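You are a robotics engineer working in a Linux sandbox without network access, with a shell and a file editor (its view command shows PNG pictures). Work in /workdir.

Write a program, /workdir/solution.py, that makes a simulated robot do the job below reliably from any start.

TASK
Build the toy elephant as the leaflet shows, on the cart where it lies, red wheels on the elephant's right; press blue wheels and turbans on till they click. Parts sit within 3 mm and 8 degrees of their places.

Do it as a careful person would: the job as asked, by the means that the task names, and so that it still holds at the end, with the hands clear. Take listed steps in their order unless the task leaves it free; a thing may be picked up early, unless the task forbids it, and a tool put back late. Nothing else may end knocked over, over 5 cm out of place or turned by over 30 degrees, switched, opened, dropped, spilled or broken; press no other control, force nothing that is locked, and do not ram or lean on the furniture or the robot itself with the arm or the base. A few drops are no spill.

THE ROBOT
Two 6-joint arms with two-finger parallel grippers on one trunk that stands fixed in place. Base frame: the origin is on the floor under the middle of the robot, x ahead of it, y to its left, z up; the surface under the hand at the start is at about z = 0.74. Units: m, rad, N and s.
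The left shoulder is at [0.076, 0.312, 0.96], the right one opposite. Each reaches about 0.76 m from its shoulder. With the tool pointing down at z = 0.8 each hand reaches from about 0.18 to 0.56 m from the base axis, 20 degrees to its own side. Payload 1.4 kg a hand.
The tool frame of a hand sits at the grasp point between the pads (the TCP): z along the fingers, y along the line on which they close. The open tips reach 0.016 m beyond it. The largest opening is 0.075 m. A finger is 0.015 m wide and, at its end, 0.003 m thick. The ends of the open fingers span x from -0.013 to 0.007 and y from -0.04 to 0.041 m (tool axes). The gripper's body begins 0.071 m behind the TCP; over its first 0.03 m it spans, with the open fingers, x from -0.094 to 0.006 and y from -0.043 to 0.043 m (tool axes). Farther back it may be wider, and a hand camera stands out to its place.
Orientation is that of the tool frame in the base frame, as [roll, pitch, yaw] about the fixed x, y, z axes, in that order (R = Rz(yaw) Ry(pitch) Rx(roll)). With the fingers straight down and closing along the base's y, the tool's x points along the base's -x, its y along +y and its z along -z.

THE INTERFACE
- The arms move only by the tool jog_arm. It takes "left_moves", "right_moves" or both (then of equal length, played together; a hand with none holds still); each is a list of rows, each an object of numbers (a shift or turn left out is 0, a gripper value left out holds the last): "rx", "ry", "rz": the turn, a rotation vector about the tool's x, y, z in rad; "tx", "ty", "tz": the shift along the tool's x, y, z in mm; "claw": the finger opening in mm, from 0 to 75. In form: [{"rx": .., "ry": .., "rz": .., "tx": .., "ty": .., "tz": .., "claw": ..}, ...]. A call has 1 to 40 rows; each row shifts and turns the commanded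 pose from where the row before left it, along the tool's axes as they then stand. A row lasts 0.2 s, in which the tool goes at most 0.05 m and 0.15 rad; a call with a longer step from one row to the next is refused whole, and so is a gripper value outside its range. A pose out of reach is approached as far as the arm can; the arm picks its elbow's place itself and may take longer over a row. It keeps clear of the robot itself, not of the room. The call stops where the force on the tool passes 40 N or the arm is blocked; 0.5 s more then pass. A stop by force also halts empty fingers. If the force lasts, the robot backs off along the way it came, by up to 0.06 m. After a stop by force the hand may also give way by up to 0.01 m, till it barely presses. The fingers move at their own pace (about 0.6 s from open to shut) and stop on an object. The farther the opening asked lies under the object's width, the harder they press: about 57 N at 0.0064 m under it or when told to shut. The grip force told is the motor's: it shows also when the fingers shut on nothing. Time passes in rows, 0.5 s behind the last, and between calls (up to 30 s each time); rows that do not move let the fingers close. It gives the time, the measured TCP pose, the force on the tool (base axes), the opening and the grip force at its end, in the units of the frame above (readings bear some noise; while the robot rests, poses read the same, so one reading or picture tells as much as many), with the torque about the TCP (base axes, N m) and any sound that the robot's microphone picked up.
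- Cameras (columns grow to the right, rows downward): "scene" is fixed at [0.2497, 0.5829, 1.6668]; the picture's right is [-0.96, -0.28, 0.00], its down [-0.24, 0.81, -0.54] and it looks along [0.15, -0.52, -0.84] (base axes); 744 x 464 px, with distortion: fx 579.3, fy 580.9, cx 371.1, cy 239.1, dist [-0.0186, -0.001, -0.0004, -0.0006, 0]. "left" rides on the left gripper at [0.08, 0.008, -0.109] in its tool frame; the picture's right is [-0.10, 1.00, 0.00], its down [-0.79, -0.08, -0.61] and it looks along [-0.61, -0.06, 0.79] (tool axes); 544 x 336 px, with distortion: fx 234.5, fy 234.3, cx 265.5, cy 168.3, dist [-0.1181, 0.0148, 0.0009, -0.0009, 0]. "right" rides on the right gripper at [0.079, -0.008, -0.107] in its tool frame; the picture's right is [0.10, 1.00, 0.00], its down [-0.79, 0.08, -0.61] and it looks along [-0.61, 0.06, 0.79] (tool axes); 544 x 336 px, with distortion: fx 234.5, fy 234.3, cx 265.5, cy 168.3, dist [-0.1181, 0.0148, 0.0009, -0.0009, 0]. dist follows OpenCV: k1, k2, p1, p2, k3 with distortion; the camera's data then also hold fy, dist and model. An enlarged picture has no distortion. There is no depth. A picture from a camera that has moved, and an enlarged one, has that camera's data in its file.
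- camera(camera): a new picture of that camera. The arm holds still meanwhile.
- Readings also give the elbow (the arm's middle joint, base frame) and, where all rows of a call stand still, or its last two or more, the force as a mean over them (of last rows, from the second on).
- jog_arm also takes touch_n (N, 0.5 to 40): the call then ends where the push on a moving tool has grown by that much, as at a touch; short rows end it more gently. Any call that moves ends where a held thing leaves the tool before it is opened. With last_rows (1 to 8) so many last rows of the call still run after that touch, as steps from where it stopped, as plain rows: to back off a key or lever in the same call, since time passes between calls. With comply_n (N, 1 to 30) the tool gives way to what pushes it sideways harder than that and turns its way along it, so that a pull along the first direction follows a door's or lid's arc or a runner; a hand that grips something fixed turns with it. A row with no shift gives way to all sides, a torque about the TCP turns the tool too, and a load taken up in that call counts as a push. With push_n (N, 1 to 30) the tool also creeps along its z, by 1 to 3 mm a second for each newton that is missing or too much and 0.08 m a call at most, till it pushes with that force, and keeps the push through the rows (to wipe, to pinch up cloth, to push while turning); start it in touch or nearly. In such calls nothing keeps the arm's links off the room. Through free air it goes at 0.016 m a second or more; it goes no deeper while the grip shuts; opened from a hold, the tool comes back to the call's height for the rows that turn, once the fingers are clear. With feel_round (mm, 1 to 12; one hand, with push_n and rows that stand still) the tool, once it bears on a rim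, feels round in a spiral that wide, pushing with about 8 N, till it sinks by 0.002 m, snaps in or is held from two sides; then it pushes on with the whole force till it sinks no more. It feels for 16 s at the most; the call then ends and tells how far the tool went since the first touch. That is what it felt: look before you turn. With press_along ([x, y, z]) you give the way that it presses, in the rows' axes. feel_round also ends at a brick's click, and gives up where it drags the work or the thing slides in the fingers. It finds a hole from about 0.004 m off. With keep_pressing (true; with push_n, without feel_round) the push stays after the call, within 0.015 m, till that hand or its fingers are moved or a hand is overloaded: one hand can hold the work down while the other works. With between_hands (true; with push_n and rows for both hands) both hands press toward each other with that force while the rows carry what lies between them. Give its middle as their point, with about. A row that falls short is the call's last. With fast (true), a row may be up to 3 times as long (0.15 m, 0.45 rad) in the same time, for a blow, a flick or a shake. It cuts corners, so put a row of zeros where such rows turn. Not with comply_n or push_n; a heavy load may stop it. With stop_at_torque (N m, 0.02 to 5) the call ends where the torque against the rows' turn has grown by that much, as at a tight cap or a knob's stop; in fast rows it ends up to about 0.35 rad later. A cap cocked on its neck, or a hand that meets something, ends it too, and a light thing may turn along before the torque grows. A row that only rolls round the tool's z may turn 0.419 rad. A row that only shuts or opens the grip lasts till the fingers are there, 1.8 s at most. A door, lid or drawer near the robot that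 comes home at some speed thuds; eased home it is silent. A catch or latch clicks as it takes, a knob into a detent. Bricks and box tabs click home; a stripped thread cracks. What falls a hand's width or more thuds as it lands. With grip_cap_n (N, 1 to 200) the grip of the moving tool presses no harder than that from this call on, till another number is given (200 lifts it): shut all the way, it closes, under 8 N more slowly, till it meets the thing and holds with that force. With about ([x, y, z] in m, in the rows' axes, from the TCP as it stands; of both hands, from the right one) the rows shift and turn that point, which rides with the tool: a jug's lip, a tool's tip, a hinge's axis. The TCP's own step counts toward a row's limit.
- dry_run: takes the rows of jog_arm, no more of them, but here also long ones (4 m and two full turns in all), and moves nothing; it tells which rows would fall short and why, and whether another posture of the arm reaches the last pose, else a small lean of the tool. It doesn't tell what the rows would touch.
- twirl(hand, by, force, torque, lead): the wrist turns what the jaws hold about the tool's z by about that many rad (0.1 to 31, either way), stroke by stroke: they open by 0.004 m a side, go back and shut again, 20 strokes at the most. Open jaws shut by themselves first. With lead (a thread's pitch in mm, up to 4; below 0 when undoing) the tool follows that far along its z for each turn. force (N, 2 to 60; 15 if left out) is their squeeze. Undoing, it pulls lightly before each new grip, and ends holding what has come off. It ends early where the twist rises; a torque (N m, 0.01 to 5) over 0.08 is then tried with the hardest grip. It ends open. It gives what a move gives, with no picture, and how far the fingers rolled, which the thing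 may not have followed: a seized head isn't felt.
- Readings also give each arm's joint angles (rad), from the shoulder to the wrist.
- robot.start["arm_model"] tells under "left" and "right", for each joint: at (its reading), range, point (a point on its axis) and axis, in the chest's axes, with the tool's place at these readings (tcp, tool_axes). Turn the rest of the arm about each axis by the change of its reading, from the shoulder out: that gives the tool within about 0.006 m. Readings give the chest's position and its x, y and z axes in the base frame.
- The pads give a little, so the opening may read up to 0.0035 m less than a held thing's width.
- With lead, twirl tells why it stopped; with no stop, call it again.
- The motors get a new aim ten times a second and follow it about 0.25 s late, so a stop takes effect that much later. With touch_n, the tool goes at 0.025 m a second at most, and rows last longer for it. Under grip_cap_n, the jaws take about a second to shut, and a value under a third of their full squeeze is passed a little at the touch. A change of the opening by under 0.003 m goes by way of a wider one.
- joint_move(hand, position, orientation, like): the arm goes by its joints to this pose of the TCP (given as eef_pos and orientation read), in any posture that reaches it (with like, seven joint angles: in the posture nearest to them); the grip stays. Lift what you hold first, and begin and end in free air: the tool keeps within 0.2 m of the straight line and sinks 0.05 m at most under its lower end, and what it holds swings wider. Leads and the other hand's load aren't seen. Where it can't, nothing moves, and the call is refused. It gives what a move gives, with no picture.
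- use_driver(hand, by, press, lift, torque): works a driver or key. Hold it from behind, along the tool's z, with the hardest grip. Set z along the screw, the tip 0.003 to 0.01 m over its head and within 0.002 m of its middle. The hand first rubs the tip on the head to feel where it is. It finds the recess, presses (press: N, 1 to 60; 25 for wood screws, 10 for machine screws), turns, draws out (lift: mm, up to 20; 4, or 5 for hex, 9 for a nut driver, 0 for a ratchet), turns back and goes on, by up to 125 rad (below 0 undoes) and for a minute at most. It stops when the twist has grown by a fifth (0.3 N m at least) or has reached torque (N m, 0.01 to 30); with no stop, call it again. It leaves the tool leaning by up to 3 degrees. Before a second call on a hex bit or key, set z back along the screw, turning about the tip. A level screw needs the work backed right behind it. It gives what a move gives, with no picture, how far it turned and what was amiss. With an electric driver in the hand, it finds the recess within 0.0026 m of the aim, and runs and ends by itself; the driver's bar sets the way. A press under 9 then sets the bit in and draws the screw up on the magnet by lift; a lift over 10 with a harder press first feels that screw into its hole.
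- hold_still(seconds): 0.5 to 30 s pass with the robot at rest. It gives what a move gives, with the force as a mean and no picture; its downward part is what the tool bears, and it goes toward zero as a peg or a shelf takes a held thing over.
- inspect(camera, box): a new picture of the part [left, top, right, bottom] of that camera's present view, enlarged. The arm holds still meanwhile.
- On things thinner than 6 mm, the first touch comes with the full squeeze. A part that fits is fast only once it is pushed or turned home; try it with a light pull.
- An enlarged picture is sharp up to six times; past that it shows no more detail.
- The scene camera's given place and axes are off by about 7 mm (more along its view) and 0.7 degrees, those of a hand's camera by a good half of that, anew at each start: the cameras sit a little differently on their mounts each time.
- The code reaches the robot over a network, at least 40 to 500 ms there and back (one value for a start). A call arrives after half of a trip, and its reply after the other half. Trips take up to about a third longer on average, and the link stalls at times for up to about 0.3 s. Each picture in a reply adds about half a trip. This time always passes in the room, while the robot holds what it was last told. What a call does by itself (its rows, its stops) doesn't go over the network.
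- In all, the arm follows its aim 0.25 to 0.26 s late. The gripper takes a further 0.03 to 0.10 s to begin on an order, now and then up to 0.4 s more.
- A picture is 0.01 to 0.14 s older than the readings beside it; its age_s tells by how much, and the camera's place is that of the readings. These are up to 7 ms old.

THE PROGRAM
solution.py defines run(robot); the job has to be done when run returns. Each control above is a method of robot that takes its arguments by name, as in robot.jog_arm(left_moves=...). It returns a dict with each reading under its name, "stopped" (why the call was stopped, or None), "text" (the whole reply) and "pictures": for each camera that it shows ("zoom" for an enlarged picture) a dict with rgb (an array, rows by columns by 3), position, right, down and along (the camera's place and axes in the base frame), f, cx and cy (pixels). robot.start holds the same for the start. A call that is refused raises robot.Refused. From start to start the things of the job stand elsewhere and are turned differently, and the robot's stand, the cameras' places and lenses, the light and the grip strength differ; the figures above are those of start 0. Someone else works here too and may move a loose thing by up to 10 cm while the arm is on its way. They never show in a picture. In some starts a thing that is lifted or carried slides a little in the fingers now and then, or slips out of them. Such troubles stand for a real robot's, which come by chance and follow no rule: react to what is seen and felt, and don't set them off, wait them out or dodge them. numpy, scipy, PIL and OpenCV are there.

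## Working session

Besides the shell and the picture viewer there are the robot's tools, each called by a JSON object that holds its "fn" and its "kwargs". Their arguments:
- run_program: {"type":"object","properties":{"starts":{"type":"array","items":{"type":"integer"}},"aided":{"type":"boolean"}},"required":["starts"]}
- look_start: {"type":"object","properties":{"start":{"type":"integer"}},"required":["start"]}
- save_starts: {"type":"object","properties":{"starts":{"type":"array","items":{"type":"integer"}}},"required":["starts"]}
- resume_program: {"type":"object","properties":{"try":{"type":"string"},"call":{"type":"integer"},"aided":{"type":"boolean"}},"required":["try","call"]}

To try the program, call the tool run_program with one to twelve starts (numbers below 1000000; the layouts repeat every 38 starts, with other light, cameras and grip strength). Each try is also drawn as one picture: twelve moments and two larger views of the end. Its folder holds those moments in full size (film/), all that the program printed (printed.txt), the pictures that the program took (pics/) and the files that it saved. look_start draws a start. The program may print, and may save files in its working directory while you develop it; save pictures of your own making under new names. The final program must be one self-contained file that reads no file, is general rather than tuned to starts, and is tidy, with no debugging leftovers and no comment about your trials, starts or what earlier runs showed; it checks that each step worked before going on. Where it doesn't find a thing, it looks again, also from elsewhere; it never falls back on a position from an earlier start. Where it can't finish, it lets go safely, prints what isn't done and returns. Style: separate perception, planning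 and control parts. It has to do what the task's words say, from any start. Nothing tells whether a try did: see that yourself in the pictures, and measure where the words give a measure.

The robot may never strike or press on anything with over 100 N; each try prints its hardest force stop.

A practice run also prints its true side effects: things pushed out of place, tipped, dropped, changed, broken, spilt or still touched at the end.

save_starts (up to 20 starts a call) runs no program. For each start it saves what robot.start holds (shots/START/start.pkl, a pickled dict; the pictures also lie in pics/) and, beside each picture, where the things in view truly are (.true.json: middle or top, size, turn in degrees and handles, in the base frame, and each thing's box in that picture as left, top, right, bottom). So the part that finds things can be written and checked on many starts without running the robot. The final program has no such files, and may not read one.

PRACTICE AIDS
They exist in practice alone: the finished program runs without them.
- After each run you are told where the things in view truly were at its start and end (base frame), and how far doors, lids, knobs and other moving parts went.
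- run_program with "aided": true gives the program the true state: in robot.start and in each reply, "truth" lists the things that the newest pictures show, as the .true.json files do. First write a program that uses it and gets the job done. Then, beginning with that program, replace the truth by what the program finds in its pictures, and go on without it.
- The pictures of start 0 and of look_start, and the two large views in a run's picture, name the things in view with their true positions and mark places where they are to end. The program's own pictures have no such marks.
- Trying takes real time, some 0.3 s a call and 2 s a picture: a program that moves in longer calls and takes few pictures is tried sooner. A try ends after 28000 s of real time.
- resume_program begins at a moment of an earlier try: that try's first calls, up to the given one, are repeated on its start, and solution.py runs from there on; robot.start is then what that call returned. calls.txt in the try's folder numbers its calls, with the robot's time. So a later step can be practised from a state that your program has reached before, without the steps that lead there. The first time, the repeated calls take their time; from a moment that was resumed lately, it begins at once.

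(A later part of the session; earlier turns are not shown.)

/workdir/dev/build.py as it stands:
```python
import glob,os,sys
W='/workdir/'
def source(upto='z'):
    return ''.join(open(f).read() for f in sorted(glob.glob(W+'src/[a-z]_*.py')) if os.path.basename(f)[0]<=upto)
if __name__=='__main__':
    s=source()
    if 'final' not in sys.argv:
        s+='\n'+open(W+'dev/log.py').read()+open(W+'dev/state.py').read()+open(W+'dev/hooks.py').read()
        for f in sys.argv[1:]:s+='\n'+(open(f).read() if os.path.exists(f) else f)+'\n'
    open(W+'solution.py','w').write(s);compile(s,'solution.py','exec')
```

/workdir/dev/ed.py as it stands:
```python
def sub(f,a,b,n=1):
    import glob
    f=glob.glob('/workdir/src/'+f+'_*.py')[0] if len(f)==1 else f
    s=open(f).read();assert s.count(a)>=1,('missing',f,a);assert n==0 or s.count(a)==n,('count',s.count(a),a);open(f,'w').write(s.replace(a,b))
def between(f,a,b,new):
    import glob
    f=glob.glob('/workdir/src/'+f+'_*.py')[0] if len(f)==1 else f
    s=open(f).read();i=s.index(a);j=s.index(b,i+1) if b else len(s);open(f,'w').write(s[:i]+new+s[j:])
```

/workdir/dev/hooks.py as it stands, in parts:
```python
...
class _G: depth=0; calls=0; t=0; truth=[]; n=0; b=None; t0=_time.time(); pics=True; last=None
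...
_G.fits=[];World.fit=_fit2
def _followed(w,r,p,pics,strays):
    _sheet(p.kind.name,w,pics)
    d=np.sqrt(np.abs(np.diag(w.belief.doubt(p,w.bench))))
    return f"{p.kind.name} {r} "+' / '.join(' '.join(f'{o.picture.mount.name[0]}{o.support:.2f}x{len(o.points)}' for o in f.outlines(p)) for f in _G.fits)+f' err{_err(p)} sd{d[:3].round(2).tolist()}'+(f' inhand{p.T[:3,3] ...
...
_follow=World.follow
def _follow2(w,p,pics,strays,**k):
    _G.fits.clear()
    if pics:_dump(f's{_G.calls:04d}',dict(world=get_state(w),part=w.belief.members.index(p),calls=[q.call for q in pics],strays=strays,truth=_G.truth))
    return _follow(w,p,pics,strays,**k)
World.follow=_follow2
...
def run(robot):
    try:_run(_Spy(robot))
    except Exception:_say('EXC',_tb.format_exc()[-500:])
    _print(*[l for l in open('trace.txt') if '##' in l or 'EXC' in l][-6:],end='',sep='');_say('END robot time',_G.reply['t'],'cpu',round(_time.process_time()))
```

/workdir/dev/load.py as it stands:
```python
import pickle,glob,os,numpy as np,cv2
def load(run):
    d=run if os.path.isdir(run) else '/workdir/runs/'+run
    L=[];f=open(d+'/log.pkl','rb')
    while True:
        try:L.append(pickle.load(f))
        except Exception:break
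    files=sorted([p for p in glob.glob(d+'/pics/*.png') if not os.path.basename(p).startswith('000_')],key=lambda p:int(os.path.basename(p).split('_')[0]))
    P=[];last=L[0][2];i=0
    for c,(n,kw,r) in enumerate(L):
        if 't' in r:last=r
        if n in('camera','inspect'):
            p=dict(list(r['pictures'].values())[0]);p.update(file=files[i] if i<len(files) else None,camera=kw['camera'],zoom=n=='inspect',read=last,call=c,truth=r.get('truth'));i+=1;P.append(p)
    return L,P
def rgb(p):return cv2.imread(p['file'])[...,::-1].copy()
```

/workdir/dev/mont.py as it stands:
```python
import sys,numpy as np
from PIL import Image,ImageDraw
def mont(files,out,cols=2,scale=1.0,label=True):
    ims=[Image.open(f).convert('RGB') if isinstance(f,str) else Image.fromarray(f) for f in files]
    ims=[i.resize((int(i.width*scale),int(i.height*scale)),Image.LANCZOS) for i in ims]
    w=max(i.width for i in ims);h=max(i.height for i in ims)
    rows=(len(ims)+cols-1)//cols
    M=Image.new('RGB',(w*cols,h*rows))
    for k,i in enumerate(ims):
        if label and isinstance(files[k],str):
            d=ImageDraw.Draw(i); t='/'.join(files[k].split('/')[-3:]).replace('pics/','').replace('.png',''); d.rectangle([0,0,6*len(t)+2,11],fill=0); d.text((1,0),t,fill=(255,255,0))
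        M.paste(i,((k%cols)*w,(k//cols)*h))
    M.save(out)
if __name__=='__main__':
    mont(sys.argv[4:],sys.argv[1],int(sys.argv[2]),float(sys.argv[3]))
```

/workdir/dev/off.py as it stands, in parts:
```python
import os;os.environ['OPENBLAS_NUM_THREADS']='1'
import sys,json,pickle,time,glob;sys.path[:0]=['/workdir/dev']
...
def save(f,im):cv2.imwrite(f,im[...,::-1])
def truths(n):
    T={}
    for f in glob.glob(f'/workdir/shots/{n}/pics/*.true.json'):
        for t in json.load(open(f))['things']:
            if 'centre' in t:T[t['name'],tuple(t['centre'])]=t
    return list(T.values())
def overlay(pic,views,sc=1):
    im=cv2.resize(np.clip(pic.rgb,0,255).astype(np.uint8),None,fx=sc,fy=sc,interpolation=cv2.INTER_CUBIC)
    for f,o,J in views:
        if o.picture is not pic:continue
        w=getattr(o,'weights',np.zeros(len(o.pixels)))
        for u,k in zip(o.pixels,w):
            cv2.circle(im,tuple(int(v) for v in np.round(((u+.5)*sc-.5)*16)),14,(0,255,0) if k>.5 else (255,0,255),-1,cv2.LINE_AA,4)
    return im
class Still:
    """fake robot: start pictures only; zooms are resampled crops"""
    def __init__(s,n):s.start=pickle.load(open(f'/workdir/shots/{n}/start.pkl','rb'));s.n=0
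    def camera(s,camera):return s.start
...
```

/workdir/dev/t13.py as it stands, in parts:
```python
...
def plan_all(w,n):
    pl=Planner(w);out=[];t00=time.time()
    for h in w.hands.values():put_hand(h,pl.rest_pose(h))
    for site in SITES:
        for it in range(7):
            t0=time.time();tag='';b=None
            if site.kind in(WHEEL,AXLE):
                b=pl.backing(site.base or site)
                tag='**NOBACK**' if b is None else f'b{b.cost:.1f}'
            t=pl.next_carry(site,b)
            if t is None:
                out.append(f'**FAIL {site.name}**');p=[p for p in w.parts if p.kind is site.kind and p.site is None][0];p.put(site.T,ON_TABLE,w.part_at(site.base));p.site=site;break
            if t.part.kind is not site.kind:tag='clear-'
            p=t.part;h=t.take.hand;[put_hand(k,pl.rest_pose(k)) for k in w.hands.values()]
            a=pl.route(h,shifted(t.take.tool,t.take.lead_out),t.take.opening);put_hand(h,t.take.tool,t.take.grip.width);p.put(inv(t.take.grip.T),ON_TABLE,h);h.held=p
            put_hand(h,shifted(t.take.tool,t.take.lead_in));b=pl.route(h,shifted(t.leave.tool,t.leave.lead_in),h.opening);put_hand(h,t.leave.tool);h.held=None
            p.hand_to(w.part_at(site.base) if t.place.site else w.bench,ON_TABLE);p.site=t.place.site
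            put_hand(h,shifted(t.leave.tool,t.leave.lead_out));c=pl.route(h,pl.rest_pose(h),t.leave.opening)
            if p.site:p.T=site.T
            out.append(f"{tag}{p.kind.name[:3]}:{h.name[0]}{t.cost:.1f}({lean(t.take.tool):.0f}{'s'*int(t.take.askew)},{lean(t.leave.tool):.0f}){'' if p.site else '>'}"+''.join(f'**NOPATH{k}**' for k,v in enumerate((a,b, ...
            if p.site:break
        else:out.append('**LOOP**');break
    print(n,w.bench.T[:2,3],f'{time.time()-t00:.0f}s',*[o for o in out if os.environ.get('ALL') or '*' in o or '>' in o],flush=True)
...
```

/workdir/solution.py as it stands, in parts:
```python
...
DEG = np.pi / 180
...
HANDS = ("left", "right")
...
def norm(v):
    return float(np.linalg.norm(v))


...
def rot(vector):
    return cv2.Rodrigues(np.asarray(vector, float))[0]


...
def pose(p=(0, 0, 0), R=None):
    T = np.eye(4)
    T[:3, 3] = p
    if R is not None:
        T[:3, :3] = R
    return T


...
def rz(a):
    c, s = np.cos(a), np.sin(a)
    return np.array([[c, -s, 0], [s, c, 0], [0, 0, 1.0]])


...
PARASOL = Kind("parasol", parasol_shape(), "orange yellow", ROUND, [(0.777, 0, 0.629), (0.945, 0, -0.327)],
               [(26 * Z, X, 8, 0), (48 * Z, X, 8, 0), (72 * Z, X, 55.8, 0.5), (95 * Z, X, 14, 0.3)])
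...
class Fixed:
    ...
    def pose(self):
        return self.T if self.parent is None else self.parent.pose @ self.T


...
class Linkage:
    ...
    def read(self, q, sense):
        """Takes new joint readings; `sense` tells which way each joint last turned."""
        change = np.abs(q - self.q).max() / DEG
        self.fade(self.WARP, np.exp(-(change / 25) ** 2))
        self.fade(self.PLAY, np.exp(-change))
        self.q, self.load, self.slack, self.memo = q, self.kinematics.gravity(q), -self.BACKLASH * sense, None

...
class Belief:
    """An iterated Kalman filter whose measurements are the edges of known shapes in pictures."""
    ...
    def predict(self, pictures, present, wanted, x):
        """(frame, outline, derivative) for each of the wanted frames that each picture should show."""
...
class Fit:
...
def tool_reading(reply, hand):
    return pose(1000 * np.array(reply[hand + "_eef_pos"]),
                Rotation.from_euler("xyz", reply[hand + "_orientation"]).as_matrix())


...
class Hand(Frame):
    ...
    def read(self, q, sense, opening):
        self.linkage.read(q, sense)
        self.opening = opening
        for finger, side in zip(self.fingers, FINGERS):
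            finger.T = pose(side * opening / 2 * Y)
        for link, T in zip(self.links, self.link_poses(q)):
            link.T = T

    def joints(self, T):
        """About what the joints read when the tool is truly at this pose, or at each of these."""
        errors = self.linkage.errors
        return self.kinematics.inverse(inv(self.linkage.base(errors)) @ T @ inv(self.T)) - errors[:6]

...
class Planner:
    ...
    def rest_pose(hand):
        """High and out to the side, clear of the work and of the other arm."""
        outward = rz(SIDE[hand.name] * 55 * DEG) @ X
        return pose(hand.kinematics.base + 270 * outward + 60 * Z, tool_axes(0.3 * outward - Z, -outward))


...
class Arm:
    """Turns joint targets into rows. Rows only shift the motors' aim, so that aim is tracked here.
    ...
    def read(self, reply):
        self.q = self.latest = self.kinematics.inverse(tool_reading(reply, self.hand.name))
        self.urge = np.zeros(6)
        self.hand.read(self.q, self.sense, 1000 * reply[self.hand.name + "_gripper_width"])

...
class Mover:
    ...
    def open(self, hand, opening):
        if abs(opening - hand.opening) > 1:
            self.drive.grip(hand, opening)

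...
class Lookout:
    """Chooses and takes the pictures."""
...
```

{"fn": "run_program", "kwargs": {"starts": [0,1,2,4,5,8,9,10,13,16,17,19], "aided": true}}

```text
start 0: the program ran to its end; ended at 73 s after 45 calls; force stops 0; side effects: toy axle is still touched; picture: runs/024_start0/film.png
truly, at the start (base frame, m): red wheel with axle middle [0.318, 0.28, 0.768], turned -69.0 degrees; red wheel with axle middle [0.398, 0.28, 0.768], turned -69.0 degrees; wooden elephant middle [0.558, 0.37, 0.791], turned 152.0 degrees; elephant ears middle [0.533, -0.107, 0.77], turned -90.0 degrees; red saddle middle [0.486, 0.2, 0.76], turned -45.0 degrees; yellow seat middle [0.367, 0.424, 0.751], turned 17.0 degrees; toy parasol middle [0.494, -0.017, 0.776], turned -89.0 degrees; blue rider middle [0.598, -0.087, 0.764], turned 144.0 degrees; green guard middle [0.268, -0.143, 0.762], turned 41.0 degrees; blue rider middle [0.376, 0.009, 0.764], turned -62.0 degrees; green guard middle [0.259, -0.209, 0.762], turned -109.0 degrees; blue wheel middle [0.318, -0.07, 0.768], turned 180.0 degrees; blue wheel middle [0.398, -0.07, 0.768], turned 180.0 degrees; orange turban middle [0.599, -0.033, 0.748], turned 129.0 degrees; orange turban middle [0.309, 0.019, 0.748], turned -41.0 degrees; gilt spire middle [0.273, -0.48, 0.76], turned -90.0 degrees
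truly, at the end (base frame, m): red wheel with axle middle [0.318, 0.28, 0.768], turned -69.0 degrees; red wheel with axle middle [0.399, 0.28, 0.793], turned -5.0 degrees; wooden elephant middle [0.558, 0.37, 0.791], turned 152.0 degrees; elephant ears middle [0.533, -0.107, 0.77], turned -90.0 degrees; red saddle middle [0.486, 0.2, 0.76], turned -45.0 degrees; yellow seat middle [0.367, 0.424, 0.751], turned 17.0 degrees; toy parasol middle [0.494, -0.017, 0.776], turned -89.0 degrees; blue rider middle [0.598, -0.087, 0.764], turned 144.0 degrees; green guard middle [0.268, -0.143, 0.762], turned 41.0 degrees; green guard middle [0.259, -0.209, 0.762], turned -109.0 degrees; blue wheel middle [0.398, -0.07, 0.768], turned 180.0 degrees; orange turban middle [0.599, -0.033, 0.748], turned 129.0 degrees; pine toy cart middle [0.433, 0.08, 0.776], turned 180.0 degrees; jar middle [0.363, 0.555, 0.756], turned -90.0 degrees; bell middle [0.463, 0.555, 0.757], turned -90.0 degrees; gilt spire middle [0.273, -0.48, 0.76], turned -90.0 degrees
[45] EXC d_held

start 1: the program ran to its end; ended at 67 s after 46 calls; force stops 0; side effects: toy axle is still touched; picture: runs/024_start1/film.png
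truly, at the start (base frame, m): red wheel with axle middle [0.368, 0.33, 0.768], turned -69.0 degrees; red wheel with axle middle [0.448, 0.33, 0.768], turned -69.0 degrees; wooden elephant middle [0.589, 0.4, 0.791], turned -37.0 degrees; elephant ears middle [0.583, -0.057, 0.77], turned -90.0 degrees; red saddle middle [0.318, 0.423, 0.76], turned 153.0 degrees; yellow seat middle [0.293, 0.333, 0.751], turned 140.0 degrees; toy parasol middle [0.616, -0.18, 0.776], turned 106.0 degrees; blue rider middle [0.364, 0.012, 0.764], turned -29.0 degrees; green guard middle [0.282, -0.195, 0.762], turned -131.0 degrees; blue rider middle [0.678, 0.088, 0.764], turned -47.0 degrees; green guard middle [0.505, -0.142, 0.762], turned -95.0 degrees; blue wheel middle [0.368, -0.02, 0.768], turned 180.0 degrees; blue wheel middle [0.448, -0.02, 0.768], turned 180.0 degrees; orange turban middle [0.472, -0.092, 0.748], turned 94.0 degrees; orange turban middle [0.459, -0.175, 0.748], turned -64.0 degrees; gilt spire middle [0.323, -0.43, 0.76], turned -90.0 degrees
truly, at the end (base frame, m): red wheel with axle middle [0.368, 0.33, 0.768], turned -69.0 degrees; red wheel with axle middle [0.448, 0.33, 0.792], turned -79.0 degrees; wooden elephant middle [0.589, 0.4, 0.791], turned -37.0 degrees; elephant ears middle [0.583, -0.057, 0.77], turned -90.0 degrees; red saddle middle [0.318, 0.423, 0.76], turned 153.0 degrees; toy parasol middle [0.616, -0.18, 0.776], turned 106.0 degrees; blue rider middle [0.364, 0.012, 0.764], turned -29.0 degrees; green guard middle [0.282, -0.195, 0.762], turned -131.0 degrees; blue rider middle [0.678, 0.088, 0.764], turned -47.0 degrees; green guard middle [0.505, -0.142, 0.762], turned -95.0 degrees; blue wheel middle [0.368, -0.02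, 0.768], turned 180.0 degrees; blue wheel middle [0.448, -0.02, 0.768], turned 180.0 degrees; orange turban middle [0.472, -0.092, 0.748], turned 94.0 degrees; orange turban middle [0.459, -0.175, 0.748], turned -64.0 degrees; pine toy cart middle [0.483, 0.13, 0.776], turned 180.0 degrees; jar middle [0.413, 0.605, 0.756], turned -90.0 degrees
[46] EXC d_held

start 2: the program ran to its end; ended at 80 s after 53 calls; force stops 0; side effects: toy axle is still touched; picture: runs/024_start2/film.png
truly, at the start (base frame, m): red wheel with axle middle [0.318, 0.28, 0.768], turned -69.0 degrees; red wheel with axle middle [0.398, 0.28, 0.768], turned -69.0 degrees; wooden elephant middle [0.515, 0.194, 0.791], turned 9.0 degrees; elephant ears middle [0.533, -0.107, 0.77], turned -90.0 degrees; red saddle middle [0.516, 0.263, 0.76], turned -164.0 degrees; yellow seat middle [0.477, 0.362, 0.751], turned 8.0 degrees; toy parasol middle [0.301, -0.26, 0.776], turned -78.0 degrees; blue rider middle [0.608, -0.122, 0.764], turned -34.0 degrees; green guard middle [0.702, -0.174, 0.762], turned -12.0 degrees; blue rider middle [0.46, -0.066, 0.764], turned 164.0 degrees; green guard middle [0.455, -0.279, 0.762], turned 107.0 degrees; blue wheel middle [0.318, -0.07, 0.768], turned 180.0 degrees; blue wheel middle [0.398, -0.07, 0.768], turned 180.0 degrees; orange turban middle [0.423, -0.216, 0.748], turned -55.0 degrees; orange turban middle [0.628, -0.225, 0.748], turned 72.0 degrees; pine toy cart middle [0.433, 0.08, 0.776], turned 180.0 degrees
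truly, at the end (base frame, m): red wheel with axle middle [0.318, 0.28, 0.768], turned -69.0 degrees; red wheel with axle middle [0.399, 0.279, 0.791], turned -66.0 degrees; wooden elephant middle [0.515, 0.194, 0.791], turned 9.0 degrees; elephant ears middle [0.533, -0.107, 0.77], turned -90.0 degrees; red saddle middle [0.516, 0.263, 0.76], turned -164.0 degrees; yellow seat middle [0.477, 0.362, 0.751], turned 8.0 degrees; blue rider middle [0.608, -0.122, 0.764], turned -34.0 degrees; green guard middle [0.702, -0.174, 0.762], turned -12.0 degrees; blue rider middle [0.46, -0.066, 0.764], turned 164.0 degrees; green guard middle [0.455, -0.279, 0.762], turned 107.0 degrees; blue wheel middle [0.318, -0.07, 0.768], turned 180.0 degrees; blue wheel middle [0.398, -0.07, 0.768], turned 180.0 degrees; orange turban middle [0.628, -0.225, 0.748], turned 72.0 degrees; pine toy cart middle [0.433, 0.08, 0.776], turned 180.0 degrees; jar middle [0.363, 0.555, 0.756], turned -90.0 degrees; bell middle [0.463, 0.555, 0.757], turned -90.0 degrees
[53] EXC d_held

start 4: the program ran to its end; ended at 76 s after 48 calls; force stops 0; side effects: toy axle is still touched; picture: runs/024_start4/film.png
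truly, at the start (base frame, m): red wheel with axle middle [0.418, 0.33, 0.768], turned -69.0 degrees; red wheel with axle middle [0.498, 0.33, 0.768], turned -69.0 degrees; wooden elephant middle [0.627, 0.306, 0.791], turned -98.0 degrees; elephant ears middle [0.633, -0.057, 0.77], turned -90.0 degrees; red saddle middle [0.706, 0.375, 0.76], turned 94.0 degrees; yellow seat middle [0.473, 0.456, 0.751], turned 163.0 degrees; toy parasol middle [0.478, -0.138, 0.776], turned -104.0 degrees; blue rider middle [0.652, 0.028, 0.764], turned -98.0 degrees; green guard middle [0.341, 0.02, 0.762], turned -161.0 degrees; blue rider middle [0.35, -0.21, 0.764], turned -150.0 degrees; green guard middle [0.524, 0.029, 0.762], turned 73.0 degrees; blue wheel middle [0.418, -0.02, 0.768], turned 180.0 degrees; blue wheel middle [0.498, -0.02, 0.768], turned 180.0 degrees; orange turban middle [0.423, 0.185, 0.748], turned -142.0 degrees; orange turban middle [0.347, 0.106, 0.748], turned 5.0 degrees; pine toy cart middle [0.533, 0.13, 0.776], turned 180.0 degrees
truly, at the end (base frame, m): red wheel with axle middle [0.418, 0.33, 0.768], turned -69.0 degrees; red wheel with axle middle [0.498, 0.33, 0.791], turned -107.0 degrees; wooden elephant middle [0.627, 0.306, 0.791], turned -98.0 degrees; elephant ears middle [0.633, -0.057, 0.77], turned -90.0 degrees; red saddle middle [0.706, 0.375, 0.76], turned 94.0 degrees; yellow seat middle [0.473, 0.456, 0.751], turned 163.0 degrees; toy parasol middle [0.478, -0.138, 0.776], turned -104.0 degrees; blue rider middle [0.652, 0.028, 0.764], turned -98.0 degrees; green guard middle [0.341, 0.02, 0.762], turned -161.0 degrees; blue rider middle [0.35, -0.21, 0.764], turned -150.0 degrees; green guard middle [0.524, 0.029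, 0.762], turned 73.0 degrees; blue wheel middle [0.418, -0.02, 0.768], turned 180.0 degrees; blue wheel middle [0.498, -0.02, 0.768], turned 180.0 degrees; orange turban middle [0.423, 0.185, 0.748], turned -142.0 degrees; orange turban middle [0.347, 0.106, 0.748], turned 5.0 degrees; pine toy cart middle [0.533, 0.13, 0.776], turned 180.0 degrees
[48] EXC d_held

start 5: the program ran to its end; ended at 64 s after 50 calls; force stops 0; side effects: toy axle is still touched; picture: runs/024_start5/film.png
truly, at the start (base frame, m): red wheel with axle middle [0.318, 0.23, 0.768], turned -69.0 degrees; red wheel with axle middle [0.398, 0.23, 0.768], turned -69.0 degrees; wooden elephant middle [0.528, 0.266, 0.791], turned -7.0 degrees; elephant ears middle [0.533, -0.157, 0.77], turned -90.0 degrees; red saddle middle [0.235, 0.416, 0.76], turned 54.0 degrees; yellow seat middle [0.33, 0.365, 0.751], turned 4.0 degrees; toy parasol middle [0.577, -0.286, 0.776], turned 70.0 degrees; blue rider middle [0.579, -0.069, 0.764], turned -154.0 degrees; green guard middle [0.363, -0.228, 0.762], turned -144.0 degrees; blue rider middle [0.476, -0.164, 0.764], turned 13.0 degrees; green guard middle [0.247, -0.307, 0.762], turned 100.0 degrees; blue wheel middle [0.318, -0.12, 0.768], turned 180.0 degrees; blue wheel middle [0.398, -0.12, 0.768], turned 180.0 degrees; orange turban middle [0.506, -0.013, 0.748], turned -134.0 degrees; orange turban middle [0.313, -0.233, 0.748], turned 13.0 degrees; pine toy cart middle [0.433, 0.03, 0.776], turned 180.0 degrees
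truly, at the end (base frame, m): red wheel with axle middle [0.318, 0.229, 0.791], turned 140.0 degrees; red wheel with axle middle [0.398, 0.23, 0.768], turned -69.0 degrees; wooden elephant middle [0.528, 0.266, 0.791], turned -7.0 degrees; elephant ears middle [0.533, -0.157, 0.77], turned -90.0 degrees; red saddle middle [0.235, 0.416, 0.76], turned 54.0 degrees; yellow seat middle [0.33, 0.365, 0.751], turned 4.0 degrees; toy parasol middle [0.577, -0.286, 0.776], turned 70.0 degrees; blue rider middle [0.579, -0.069, 0.764], turned -154.0 degrees; blue rider middle [0.476, -0.164, 0.764], turned 13.0 degrees; blue wheel middle [0.318, -0.12, 0.768], turned 180.0 degrees; blue wheel middle [0.398, -0.12, 0.768], turned 180.0 degrees; jar middle [0.363, 0.505, 0.756], turned -90.0 degrees; pine toy cart middle [0.433, 0.03, 0.776], turned 180.0 degrees; gilt spire middle [0.273, -0.53, 0.76], turned -90.0 degrees; bell middle [0.463, 0.505, 0.757], turned -90.0 degrees; orange roof tier middle [0.348, -0.493, 0.748], turned -89.0 degrees
[50] EXC d_held

start 8: the program ran to its end; ended at 144 s after 79 calls; force stops 0; side effects: toy axle is still touched; picture: runs/024_start8/film.png
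truly, at the start (base frame, m): red wheel with axle middle [0.268, 0.33, 0.768], turned -69.0 degrees; red wheel with axle middle [0.348, 0.33, 0.768], turned -69.0 degrees; wooden elephant middle [0.537, 0.394, 0.791], turned -79.0 degrees; elephant ears middle [0.483, -0.057, 0.77], turned -90.0 degrees; red saddle middle [0.372, 0.451, 0.76], turned 53.0 degrees; yellow seat middle [0.495, 0.217, 0.751], turned 178.0 degrees; toy parasol middle [0.326, 0.031, 0.776], turned 65.0 degrees; blue rider middle [0.198, 0.055, 0.764], turned 149.0 degrees; green guard middle [0.185, 0.171, 0.762], turned 124.0 degrees; blue rider middle [0.404, -0.222, 0.764], turned 168.0 degrees; green guard middle [0.297, -0.121, 0.762], turned 29.0 degrees; blue wheel middle [0.268, -0.02, 0.768], turned 180.0 degrees; blue wheel middle [0.348, -0.02, 0.768], turned 180.0 degrees; orange turban middle [0.556, -0.065, 0.748], turned 50.0 degrees; orange turban middle [0.274, -0.197, 0.748], turned 35.0 degrees; pine toy cart middle [0.383, 0.13, 0.776], turned 180.0 degrees
truly, at the end (base frame, m): red wheel with axle middle [0.268, 0.33, 0.792], turned -149.0 degrees; red wheel with axle middle [0.348, 0.33, 0.768], turned -69.0 degrees; wooden elephant middle [0.537, 0.394, 0.791], turned -79.0 degrees; elephant ears middle [0.483, -0.057, 0.77], turned -90.0 degrees; red saddle middle [0.372, 0.451, 0.76], turned 53.0 degrees; yellow seat middle [0.495, 0.217, 0.751], turned 178.0 degrees; toy parasol middle [0.326, 0.031, 0.776], turned 65.0 degrees; blue rider middle [0.198, 0.055, 0.764], turned 149.0 degrees; green guard middle [0.185, 0.171, 0.762], turned 124.0 degrees; blue rider middle [0.404, -0.222, 0.764], turned 168.0 degrees; green guard middle [0.297, -0.121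, 0.762], turned 29.0 degrees; blue wheel middle [0.268, -0.02, 0.768], turned 180.0 degrees; blue wheel middle [0.348, -0.02, 0.768], turned 180.0 degrees; orange turban middle [0.556, -0.065, 0.748], turned 50.0 degrees; orange turban middle [0.274, -0.197, 0.748], turned 35.0 degrees; jar middle [0.313, 0.605, 0.756], turned -90.0 degrees
[79] EXC d_held

start 9: the program ran to its end; ended at 93 s after 47 calls; force stops 0; side effects: toy axle is still touched; picture: runs/024_start9/film.png
truly, at the start (base frame, m): red wheel with axle middle [0.268, 0.28, 0.768], turned -69.0 degrees; red wheel with axle middle [0.348, 0.28, 0.768], turned -69.0 degrees; wooden elephant middle [0.511, 0.308, 0.791], turned -120.0 degrees; elephant ears middle [0.483, -0.107, 0.77], turned -90.0 degrees; red saddle middle [0.514, 0.158, 0.76], turned 89.0 degrees; yellow seat middle [0.19, 0.35, 0.751], turned 85.0 degrees; toy parasol middle [0.492, -0.272, 0.776], turned 44.0 degrees; blue rider middle [0.411, -0.067, 0.764], turned -173.0 degrees; green guard middle [0.283, 0.017, 0.762], turned -33.0 degrees; blue rider middle [0.539, 0.016, 0.764], turned -72.0 degrees; green guard middle [0.411, -0.279, 0.762], turned -161.0 degrees; blue wheel middle [0.268, -0.07, 0.768], turned 180.0 degrees; blue wheel middle [0.348, -0.07, 0.768], turned 180.0 degrees; orange turban middle [0.396, 0.202, 0.748], turned -102.0 degrees; orange turban middle [0.295, -0.231, 0.748], turned -13.0 degrees; pine toy cart middle [0.383, 0.08, 0.776], turned 180.0 degrees
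truly, at the end (base frame, m): red wheel with axle middle [0.269, 0.28, 0.792], turned -57.0 degrees; red wheel with axle middle [0.348, 0.28, 0.768], turned -69.0 degrees; wooden elephant middle [0.511, 0.308, 0.791], turned -120.0 degrees; elephant ears middle [0.483, -0.107, 0.77], turned -90.0 degrees; red saddle middle [0.514, 0.158, 0.76], turned 89.0 degrees; yellow seat middle [0.19, 0.35, 0.751], turned 85.0 degrees; toy parasol middle [0.492, -0.272, 0.776], turned 44.0 degrees; blue rider middle [0.411, -0.067, 0.764], turned -173.0 degrees; green guard middle [0.283, 0.017, 0.762], turned -33.0 degrees; blue rider middle [0.539, 0.016, 0.764], turned -72.0 degrees; green guard middle [0.411, -0.279, 0.762], turned -161.0 degrees; blue wheel middle [0.268, -0.07, 0.768], turned 180.0 degrees; blue wheel middle [0.348, -0.07, 0.768], turned 180.0 degrees; orange turban middle [0.396, 0.202, 0.748], turned -102.0 degrees; orange turban middle [0.295, -0.231, 0.748], turned -13.0 degrees; jar middle [0.313, 0.555, 0.756], turned -90.0 degrees
[47] EXC d_held

start 10: the program ran to its end; ended at 126 s after 64 calls; force stops 0; side effects: toy axle is still touched; picture: runs/024_start10/film.png
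truly, at the start (base frame, m): red wheel with axle middle [0.268, 0.38, 0.768], turned -69.0 degrees; red wheel with axle middle [0.348, 0.38, 0.768], turned -69.0 degrees; wooden elephant middle [0.489, 0.344, 0.791], turned 2.0 degrees; elephant ears middle [0.483, -0.007, 0.77], turned -90.0 degrees; red saddle middle [0.294, 0.49, 0.76], turned -48.0 degrees; yellow seat middle [0.519, 0.442, 0.751], turned -83.0 degrees; toy parasol middle [0.561, 0.056, 0.776], turned 91.0 degrees; blue rider middle [0.367, -0.106, 0.764], turned 25.0 degrees; green guard middle [0.269, 0.079, 0.762], turned 7.0 degrees; blue rider middle [0.442, -0.195, 0.764], turned -77.0 degrees; green guard middle [0.535, -0.068, 0.762], turned -39.0 degrees; blue wheel middle [0.268, 0.03, 0.768], turned 180.0 degrees; blue wheel middle [0.348, 0.03, 0.768], turned 180.0 degrees; orange turban middle [0.312, 0.089, 0.748], turned -124.0 degrees; orange turban middle [0.426, 0.021, 0.748], turned -102.0 degrees; pine toy cart middle [0.383, 0.18, 0.776], turned 180.0 degrees
truly, at the end (base frame, m): red wheel with axle middle [0.268, 0.38, 0.768], turned -69.0 degrees; red wheel with axle middle [0.349, 0.38, 0.792], turned -4.0 degrees; wooden elephant middle [0.489, 0.344, 0.791], turned 2.0 degrees; elephant ears middle [0.483, -0.007, 0.77], turned -90.0 degrees; red saddle middle [0.294, 0.49, 0.76], turned -48.0 degrees; yellow seat middle [0.519, 0.442, 0.751], turned -83.0 degrees; toy parasol middle [0.561, 0.056, 0.776], turned 91.0 degrees; blue rider middle [0.367, -0.106, 0.764], turned 25.0 degrees; green guard middle [0.269, 0.079, 0.762], turned 7.0 degrees; blue rider middle [0.442, -0.195, 0.764], turned -77.0 degrees; green guard middle [0.535, -0.068, 0.762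], turned -39.0 degrees; blue wheel middle [0.268, 0.03, 0.768], turned 180.0 degrees; blue wheel middle [0.348, 0.03, 0.768], turned 180.0 degrees; orange turban middle [0.312, 0.089, 0.748], turned -124.0 degrees; orange turban middle [0.426, 0.021, 0.748], turned -102.0 degrees; pine toy cart middle [0.383, 0.18, 0.776], turned 180.0 degrees
[64] EXC d_held

start 13: the program ran to its end; ended at 88 s after 55 calls; force stops 0; side effects: toy axle is still touched; picture: runs/024_start13/film.png
truly, at the start (base frame, m): red wheel with axle middle [0.368, 0.28, 0.768], turned -69.0 degrees; red wheel with axle middle [0.448, 0.28, 0.768], turned -69.0 degrees; wooden elephant middle [0.573, 0.242, 0.791], turned -57.0 degrees; elephant ears middle [0.583, -0.107, 0.77], turned -90.0 degrees; red saddle middle [0.616, 0.419, 0.76], turned -18.0 degrees; yellow seat middle [0.348, 0.412, 0.751], turned -129.0 degrees; toy parasol middle [0.431, -0.116, 0.776], turned 101.0 degrees; blue rider middle [0.28, -0.165, 0.764], turned -29.0 degrees; green guard middle [0.285, -0.01, 0.762], turned 47.0 degrees; blue rider middle [0.388, -0.215, 0.764], turned -20.0 degrees; green guard middle [0.513, -0.171, 0.762], turned -176.0 degrees; blue wheel middle [0.368, -0.07, 0.768], turned 180.0 degrees; blue wheel middle [0.448, -0.07, 0.768], turned 180.0 degrees; orange turban middle [0.593, -0.252, 0.748], turned 117.0 degrees; orange turban middle [0.271, -0.086, 0.748], turned 33.0 degrees; gilt spire middle [0.323, -0.48, 0.76], turned -90.0 degrees
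truly, at the end (base frame, m): red wheel with axle middle [0.369, 0.28, 0.793], turned -12.0 degrees; red wheel with axle middle [0.448, 0.28, 0.768], turned -69.0 degrees; wooden elephant middle [0.573, 0.242, 0.791], turned -57.0 degrees; elephant ears middle [0.583, -0.107, 0.77], turned -90.0 degrees; red saddle middle [0.616, 0.419, 0.76], turned -18.0 degrees; yellow seat middle [0.348, 0.412, 0.751], turned -129.0 degrees; toy parasol middle [0.431, -0.116, 0.776], turned 101.0 degrees; blue rider middle [0.28, -0.165, 0.764], turned -29.0 degrees; green guard middle [0.285, -0.01, 0.762], turned 47.0 degrees; blue rider middle [0.388, -0.215, 0.764], turned -20.0 degrees; green guard middle [0.513, -0.171, 0.762], turned -176.0 degrees; blue wheel middle [0.368, -0.07, 0.768], turned 180.0 degrees; blue wheel middle [0.448, -0.07, 0.768], turned 180.0 degrees; orange turban middle [0.593, -0.252, 0.748], turned 117.0 degrees; orange turban middle [0.271, -0.086, 0.748], turned 33.0 degrees; jar middle [0.413, 0.555, 0.756], turned -90.0 degrees
[55] EXC d_held

start 16: the program ran to its end; ended at 74 s after 50 calls; force stops 0; side effects: toy axle is still touched; picture: runs/024_start16/film.png
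truly, at the start (base frame, m): red wheel with axle middle [0.268, 0.33, 0.768], turned -69.0 degrees; red wheel with axle middle [0.348, 0.33, 0.768], turned -69.0 degrees; wooden elephant middle [0.51, 0.448, 0.791], turned 79.0 degrees; elephant ears middle [0.483, -0.057, 0.77], turned -90.0 degrees; red saddle middle [0.3, 0.452, 0.76], turned 119.0 degrees; yellow seat middle [0.522, 0.216, 0.751], turned -63.0 degrees; toy parasol middle [0.302, -0.173, 0.776], turned 95.0 degrees; blue rider middle [0.188, 0.089, 0.764], turned 84.0 degrees; green guard middle [0.29, -0.236, 0.762], turned -131.0 degrees; blue rider middle [0.424, -0.138, 0.764], turned -142.0 degrees; green guard middle [0.219, -0.08, 0.762], turned -72.0 degrees; blue wheel middle [0.268, -0.02, 0.768], turned -180.0 degrees; blue wheel middle [0.348, -0.02, 0.768], turned -180.0 degrees; orange turban middle [0.424, 0.027, 0.748], turned 68.0 degrees; orange turban middle [0.272, -0.104, 0.748], turned -161.0 degrees; pine toy cart middle [0.383, 0.13, 0.776], turned -180.0 degrees
truly, at the end (base frame, m): red wheel with axle middle [0.268, 0.33, 0.768], turned -69.0 degrees; red wheel with axle middle [0.349, 0.331, 0.792], turned -35.0 degrees; wooden elephant middle [0.51, 0.448, 0.791], turned 79.0 degrees; elephant ears middle [0.483, -0.057, 0.77], turned -90.0 degrees; red saddle middle [0.3, 0.452, 0.76], turned 119.0 degrees; yellow seat middle [0.522, 0.216, 0.751], turned -63.0 degrees; toy parasol middle [0.302, -0.173, 0.776], turned 95.0 degrees; blue rider middle [0.188, 0.089, 0.764], turned 84.0 degrees; green guard middle [0.29, -0.236, 0.762], turned -131.0 degrees; blue rider middle [0.424, -0.138, 0.764], turned -142.0 degrees; green guard middle [0.219, -0.08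, 0.762], turned -72.0 degrees; blue wheel middle [0.268, -0.02, 0.768], turned -180.0 degrees; blue wheel middle [0.348, -0.02, 0.768], turned -180.0 degrees; orange turban middle [0.424, 0.027, 0.748], turned 68.0 degrees; orange turban middle [0.272, -0.104, 0.748], turned -161.0 degrees; pine toy cart middle [0.383, 0.13, 0.776], turned -180.0 degrees
[50] EXC d_held

start 17: the program ran to its end; ended at 65 s after 44 calls; force stops 0; side effects: toy seat is still touched; picture: runs/024_start17/film.png
truly, at the start (base frame, m): red wheel with axle middle [0.418, 0.28, 0.768], turned -69.0 degrees; red wheel with axle middle [0.498, 0.28, 0.768], turned -69.0 degrees; wooden elephant middle [0.656, 0.309, 0.791], turned -92.0 degrees; elephant ears middle [0.633, -0.107, 0.77], turned -90.0 degrees; red saddle middle [0.627, 0.176, 0.76], turned 79.0 degrees; yellow seat middle [0.422, 0.159, 0.751], turned -10.0 degrees; toy parasol middle [0.761, -0.182, 0.776], turned 108.0 degrees; blue rider middle [0.369, -0.019, 0.764], turned 171.0 degrees; green guard middle [0.503, 0.17, 0.762], turned -144.0 degrees; blue rider middle [0.577, -0.096, 0.764], turned 85.0 degrees; green guard middle [0.423, -0.138, 0.762], turned 153.0 degrees; blue wheel middle [0.418, -0.07, 0.768], turned 180.0 degrees; blue wheel middle [0.498, -0.07, 0.768], turned 180.0 degrees; orange turban middle [0.41, -0.234, 0.748], turned 153.0 degrees; orange turban middle [0.423, 0.017, 0.748], turned -108.0 degrees; jar middle [0.463, 0.555, 0.756], turned -90.0 degrees
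truly, at the end (base frame, m): red wheel with axle middle [0.418, 0.28, 0.768], turned -69.0 degrees; red wheel with axle middle [0.498, 0.28, 0.768], turned -69.0 degrees; wooden elephant middle [0.656, 0.309, 0.791], turned -92.0 degrees; elephant ears middle [0.633, -0.107, 0.77], turned -90.0 degrees; red saddle middle [0.627, 0.176, 0.76], turned 79.0 degrees; yellow seat middle [0.423, 0.158, 0.775], turned -9.0 degrees; toy parasol middle [0.761, -0.182, 0.776], turned 108.0 degrees; blue rider middle [0.369, -0.019, 0.764], turned 171.0 degrees; green guard middle [0.503, 0.17, 0.762], turned -144.0 degrees; blue rider middle [0.577, -0.096, 0.764], turned 85.0 degrees; green guard middle [0.423, -0.138, 0.762], turned 153.0 degrees; blue wheel middle [0.418, -0.07, 0.768], turned 180.0 degrees; blue wheel middle [0.498, -0.07, 0.768], turned 180.0 degrees; orange turban middle [0.41, -0.234, 0.748], turned 153.0 degrees; orange turban middle [0.423, 0.017, 0.748], turned -108.0 degrees; pine toy cart middle [0.533, 0.08, 0.776], turned 180.0 degrees
[44] EXC d_held

start 19: the program ran to its end; ended at 67 s after 49 calls; force stops 0; side effects: toy axle is still touched; picture: runs/024_start19/film.png
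truly, at the start (base frame, m): red wheel with axle middle [0.318, 0.28, 0.768], turned -69.0 degrees; red wheel with axle middle [0.398, 0.28, 0.768], turned -69.0 degrees; wooden elephant middle [0.578, 0.238, 0.791], turned -73.0 degrees; elephant ears middle [0.533, -0.107, 0.77], turned -90.0 degrees; red saddle middle [0.232, 0.337, 0.76], turned 75.0 degrees; yellow seat middle [0.496, 0.214, 0.751], turned 71.0 degrees; toy parasol middle [0.511, -0.286, 0.776], turned 42.0 degrees; blue rider middle [0.25, -0.201, 0.764], turned 161.0 degrees; green guard middle [0.65, -0.203, 0.762], turned 43.0 degrees; blue rider middle [0.57, -0.096, 0.764], turned -47.0 degrees; green guard middle [0.38, -0.178, 0.762], turned -49.0 degrees; blue wheel middle [0.318, -0.07, 0.768], turned 180.0 degrees; blue wheel middle [0.398, -0.07, 0.768], turned 180.0 degrees; orange turban middle [0.254, -0.266, 0.748], turned 12.0 degrees; orange turban middle [0.366, 0.015, 0.748], turned -93.0 degrees; pine toy cart middle [0.433, 0.08, 0.776], turned 180.0 degrees
truly, at the end (base frame, m): red wheel with axle middle [0.319, 0.28, 0.792], turned -9.0 degrees; red wheel with axle middle [0.398, 0.28, 0.768], turned -69.0 degrees; wooden elephant middle [0.578, 0.238, 0.791], turned -73.0 degrees; elephant ears middle [0.533, -0.107, 0.77], turned -90.0 degrees; red saddle middle [0.232, 0.337, 0.76], turned 75.0 degrees; yellow seat middle [0.496, 0.214, 0.751], turned 71.0 degrees; toy parasol middle [0.511, -0.286, 0.776], turned 42.0 degrees; blue rider middle [0.25, -0.201, 0.764], turned 161.0 degrees; green guard middle [0.65, -0.203, 0.762], turned 43.0 degrees; blue rider middle [0.57, -0.096, 0.764], turned -47.0 degrees; green guard middle [0.38, -0.178, 0.762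], turned -49.0 degrees; blue wheel middle [0.318, -0.07, 0.768], turned 180.0 degrees; blue wheel middle [0.398, -0.07, 0.768], turned 180.0 degrees; orange turban middle [0.254, -0.266, 0.748], turned 12.0 degrees; orange turban middle [0.366, 0.015, 0.748], turned -93.0 degrees; jar middle [0.363, 0.555, 0.756], turned -90.0 degrees
[49] EXC d_held
```

```bash
cd /workdir && tail -8 runs/024_start0/trace.txt | cut -c1-200; rm -rf runs/024_*; cat dev/fake.py; sed -n 30,80p dev/off.py; cat dev/log.py
```

```text
    return any(self.world.follow(part, pictures, strays, [self.gripped])
               ~~~~~~~~~~~~~~~~~^^^^^^^^^^^^^^^^^^^^^^^^^^^^^^^^^^^^^^^^
  File "solution.py", line 2824, in g
    try:r=f(self,*a,**k)
          ~^^^^^^^^^^^^^
TypeError: _follow2() takes 4 positional arguments but 5 were given

[45] END robot time 72.3 cpu 11
import sys,pickle;sys.path[:0]=['/workdir','/workdir/dev']
from load import *
import solution as S
for run in ['007_start3','007_start15']:
    L,P=load(run)
    class R:
        start=L[0][2];Refused=Exception;n=0
        def __getattr__(s,n):
            def f(**k):
                R.n+=1;d=dict(R.start);d['pictures']={c:dict(v,rgb=np.zeros((336,544,3))) for c,v in d['pictures'].items()};return d
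            return f
    os.chdir('/tmp');S.run(R());print(R.n)
        s.n+=1;p=s.start['pictures'][camera];k=min(2.5,p['rgb'].shape[1]/(box[2]-box[0]))
        im=cv2.resize(np.asarray(p['rgb'])[box[1]:box[3],box[0]:box[2]],None,fx=k,fy=k,interpolation=cv2.INTER_CUBIC)
        return {'pictures':{'zoom':dict(p,rgb=im,f=p['f']*k,fy=p['fy']*k,cx=(p['cx']-box[0])*k,cy=(p['cy']-box[1])*k)}}
def world_of(r):
    w=World(r)
    for n,h in w.hands.items():h.read(h.kinematics.inverse(tool_reading(r.start,n)),np.zeros(6),75)
    return w
def true_world(n,rng=None):
    rng=rng or np.random.default_rng(n);w=world_of(Still(n));tr=truths(n)
    e=[t for t in tr if 'ears' in t['name']][0]['centre'];C=np.array([e[0]*1e3-100,e[1]*1e3+187,740]);w.bench.T=pose(C);w.leaflet.T=pickle.load(open('/workdir/dev/leaflets.pkl','rb'))[n]
    for p in w.parts:
        if p.known:continue
        t=[t for t in tr if t['name'].endswith(p.kind.name)][0];tr.remove(t);c=np.array(t['centre'])*1e3-C
        p.T=pose((*c[:2],0),rz(rng.uniform(0,7) if p.kind is PARASOL else t['yaw']*DEG))@p.kind.rests[0][0];p.known=True
    return w
def put_hand(h,T,o=None):h.read(h.exact_joints(T),np.zeros(6),h.opening if o is None else o)
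def lean(T):return np.arccos(-T[2,2])/DEG*(1 if T[2,0]<0 else -1)
class FakePic(Picture):
    def __init__(s,f,W=480,H=360):
        super().__init__(dict(rgb=np.zeros((H,W,3)),f=f,cx=W/2,cy=H/2),None)
def render(w,bodies,at,az,el,dist=700,f=800):
    out=rz(az*DEG)@ry(-el*DEG)@X;R=tool_axes(-out,np.cross(Z,out));eye=pose(at+dist*out,R);p=FakePic(f)
    st=Stage(p,eye,[(t.shape,t.pose) for t in w.things()]+[b for body in bodies for b in body])
    u,v=np.meshgrid(np.arange(480),np.arange(360));rays=p.rays(np.c_[u.ravel(),v.ravel()].astype(float))@R.T
    c=np.vstack([st.cast(rays[i:i+20000])[1] for i in range(0,len(rays),20000)])
    return (255*(c/255)**.7).reshape(360,480,3).astype(np.uint8)
import pickle as _pk
class Logged:
    def __init__(s,robot):
        s._r=robot;s.start=robot.start;s.Refused=robot.Refused
        s._f=open('log.pkl','wb');s._w('start',{},robot.start)
    def _w(s,n,kw,r):
        d=dict(r)
        d['pictures']={k:{a:b for a,b in v.items() if a!='rgb'} for k,v in r.get('pictures',{}).items()}
        _pk.dump((n,kw,d),s._f);s._f.flush()
    def __getattr__(s,n):
        f=getattr(s._r,n)
        def g(**kw):
            r=f(**kw);s._w(n,kw,r);return r
        return g
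```

```bash
cd /workdir && cat > tmp/e.py <<'EOF'
from ed import *
sub('dev/hooks.py','def _follow2(w,p,pics,strays,**k):','def _follow2(w,p,pics,strays,guesses=()):')
sub('dev/hooks.py','strays=strays,truth','strays=strays,guesses=guesses,truth')
sub('dev/hooks.py','return _follow(w,p,pics,strays,**k)','return _follow(w,p,pics,strays,guesses)')
sub('dev/hooks.py','def _followed(w,r,p,pics,strays):','def _followed(w,r,p,pics,*a):')
EOF
PYTHONPATH=dev python tmp/e.py; cat > dev/smoke.py <<'EOF'
"""python smoke.py START [fail-prob] : runs solution.py on a perfect fake robot with stubbed vision (catches exceptions)"""
import os;os.environ['OPENBLAS_NUM_THREADS']='1'
import sys,pickle,glob,json,numpy as np,time
n=int(sys.argv[1]);PF=float(sys.argv[2]) if len(sys.argv)>2 else 0;rng=np.random.default_rng(n)
os.makedirs(f'/workdir/tmp/smoke{n}',exist_ok=True);os.chdir(f'/workdir/tmp/smoke{n}')
exec(compile(open('/workdir/solution.py').read(),'/workdir/solution.py','exec'),globals())
if '_G' in globals():_G.pics=False;_dump=lambda *a:None
src=open('/workdir/dev/off.py').read();exec(src[src.index('def truths'):src.index('def overlay')])
class Fake:
    class Refused(Exception):pass
    def __init__(s):
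        s.start=pickle.load(open(f'/workdir/shots/{n}/start.pkl','rb'));s.start.setdefault('text','');s.T={h:tool_reading(s.start,h) for h in HANDS};s.w={h:75 for h in HANDS};s.t=0
    def camera(s,camera):return dict(pictures=s.start['pictures'],text='')
    def inspect(s,camera,box):return dict(pictures={'zoom':s.start['pictures'][camera]},text='')
    def jog_arm(s,**k):
        r=dict(s.start,text='',stopped=None,heard='snap' if sys._getframe(3).f_code.co_name=='push' or sys._getframe(2).f_code.co_name=='push' else None)
        for h in HANDS:
            for row in k.get(h+'_moves',()):
                t,a=[row.get(c,0) for c in('tx','ty','tz')],[row.get(c,0) for c in('rx','ry','rz')];assert norm(t)<=50 and norm(a)<=.15
                s.T[h]=s.T[h]@pose(t,rot(a));s.t+=.2
                if 'claw' in row:s.w[h]=row['claw']+(6 if any(sys._getframe(i).f_code.co_name=='take' for i in(3,4)) else 0)
            r.update({h+'_eef_pos':s.T[h][:3,3]/1e3,h+'_orientation':Rotation.from_matrix(s.T[h][:3,:3]).as_euler('xyz'),h+'_gripper_width':s.w[h]/1e3,'t':s.t})
        if rng.random()<PF:r['stopped']='fake stop'
        return r
def _stub(self,pictures,present,wanted,searches=()):
    views=self.predict(pictures[:2],present,[f for f in searches[-1][1]] or [f for f in wanted if isinstance(f,Part)],np.zeros(len(self.P)))
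    for _,o,_ in views:o.support=.9
    return Fit(np.zeros(len(self.P)),self.P.copy(),views)
Belief.fit=_stub;Arm.STIFFNESS=Arm.STIFFNESS*100;Arm.FRICTION=Arm.FRICTION*0;Arm.LOAD_FRICTION=0
def _survey(s):
    w=s.world;tr=truths(n);e=[t for t in tr if 'ears' in t['name']][0]['centre'];C=np.array([e[0]*1e3-100,e[1]*1e3+187,740]);w.bench.T=pose(C);w.leaflet.T=pickle.load(open('/workdir/dev/leaflets.pkl','rb'))[n]
    for p in w.parts:
        if p.known:continue
        t=[t for t in tr if t['name'].endswith(p.kind.name)][0];tr.remove(t);c=np.array(t['centre'])*1e3-C
        p.T=pose((*c[:2],0),rz(rng.uniform(0,7) if p.kind is PARASOL else t['yaw']*DEG))@p.kind.rests[0][0];p.known=True
    for h in w.hands.values():s.mover.drive.run(h,[h.joints(s.planner.rest_pose(h))])
Lookout.survey=_survey
t0=time.time();run(Fake());sys.stdout.write(f'{time.time()-t0:.0f}s\n')
EOF
python dev/build.py 'MOST_SETBACKS=3'; (python dev/smoke.py 3 & python dev/smoke.py 8 0.02; wait); grep -c route tmp/smoke3/trace.txt;  grep route tmp/smoke3/trace.txt | head -30
```

```text
[13] ## Setback at the front axle: the fingers don't close on the saddle as they should
[27] ## Setback at the front axle: the fingers don't close on the saddle as they should
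[41] ## Setback at the front axle: the fingers don't close on the saddle as they should
[55] ## Setback at the front axle: the fingers don't close on the saddle as they should
[59] ## Stopped, since the fingers don't close on the saddle as they should. Not done: front axle, rear axle, front blue wheel, rear blue wheel, elephant, ears, saddle, seat, rear rider, front rider, rear turban, front turban, parasol, rear guard, front guard.
3s
[11] ## Setback at the front axle: the fingers don't close on the axle as they should
[23] ## Setback at the front axle: the fingers don't close on the axle as they should
[35] ## Setback at the front axle: the fingers don't close on the axle as they should
[47] ## Setback at the front axle: the fingers don't close on the axle as they should
[51] ## Stopped, since the fingers don't close on the axle as they should. Not done: front axle, rear axle, front blue wheel, rear blue wheel, elephant, ears, saddle, seat, rear rider, front rider, rear turban, front turban, parasol, rear guard, front guard.
6s
0
```

```bash
cd /workdir && sed -i "s/for i in(3,4))/for i in(3,4,5,6))/" dev/smoke.py; (python dev/smoke.py 3 & python dev/smoke.py 8 0.02; wait); grep -c route tmp/smoke3/trace.txt;  grep route tmp/smoke3/trace.txt | head -30
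```

```text
[536] ## Setback at the rear turban: it doesn't sit in its place
[601] ## Setback at the rear turban: it doesn't sit in its place
[669] ## Setback at the front turban: it doesn't sit in its place
[745] ## Setback at the front turban: it doesn't sit in its place
[820] ## Setback at the front turban: it doesn't sit in its place
[1016] ## The elephant is built.
124s
[656] ## Setback at the rear turban: it doesn't sit in its place
[723] ## Setback at the rear turban: it doesn't sit in its place
[744] ## Setback at the front turban: fake stop
[814] ## Setback at the front turban: it doesn't sit in its place
[848] ## Setback at the front turban: fake stop
[1072] ## The elephant is built.
220s
11
[40]   route -> left [0. 0. 0.] [  0.   0. -48.]
[82]   route -> left [0. 0. 0.] [-12. -12. -17.]
[125]   route -> right [0. 0. 0.] [ -0.    9.  -15.6]
[162]   route -> right [0. 0. 0.] [  0.   13.8 -19.7]
[506]   route -> left [0. 0. 0.] [ -1.1  -4.  -11.3]
[716]   route -> left [0. 0. 0.] [  4.   -1.1 -11.3]
[791]   route -> left [0. 0. 0.] [ -0.   -9.  -15.6]
[863]   route -> right [ 0. 30.  0.] [-0. -0. -0.]
[889]   route -> right [0. 0. 0.] [ 0. 36. -0.]
[957]   route -> right [0. 0. 0.] [ 17.  -0. -17.]
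[977]  route -> right [-12.  12.  17.] [-0. -0. -0.]
```

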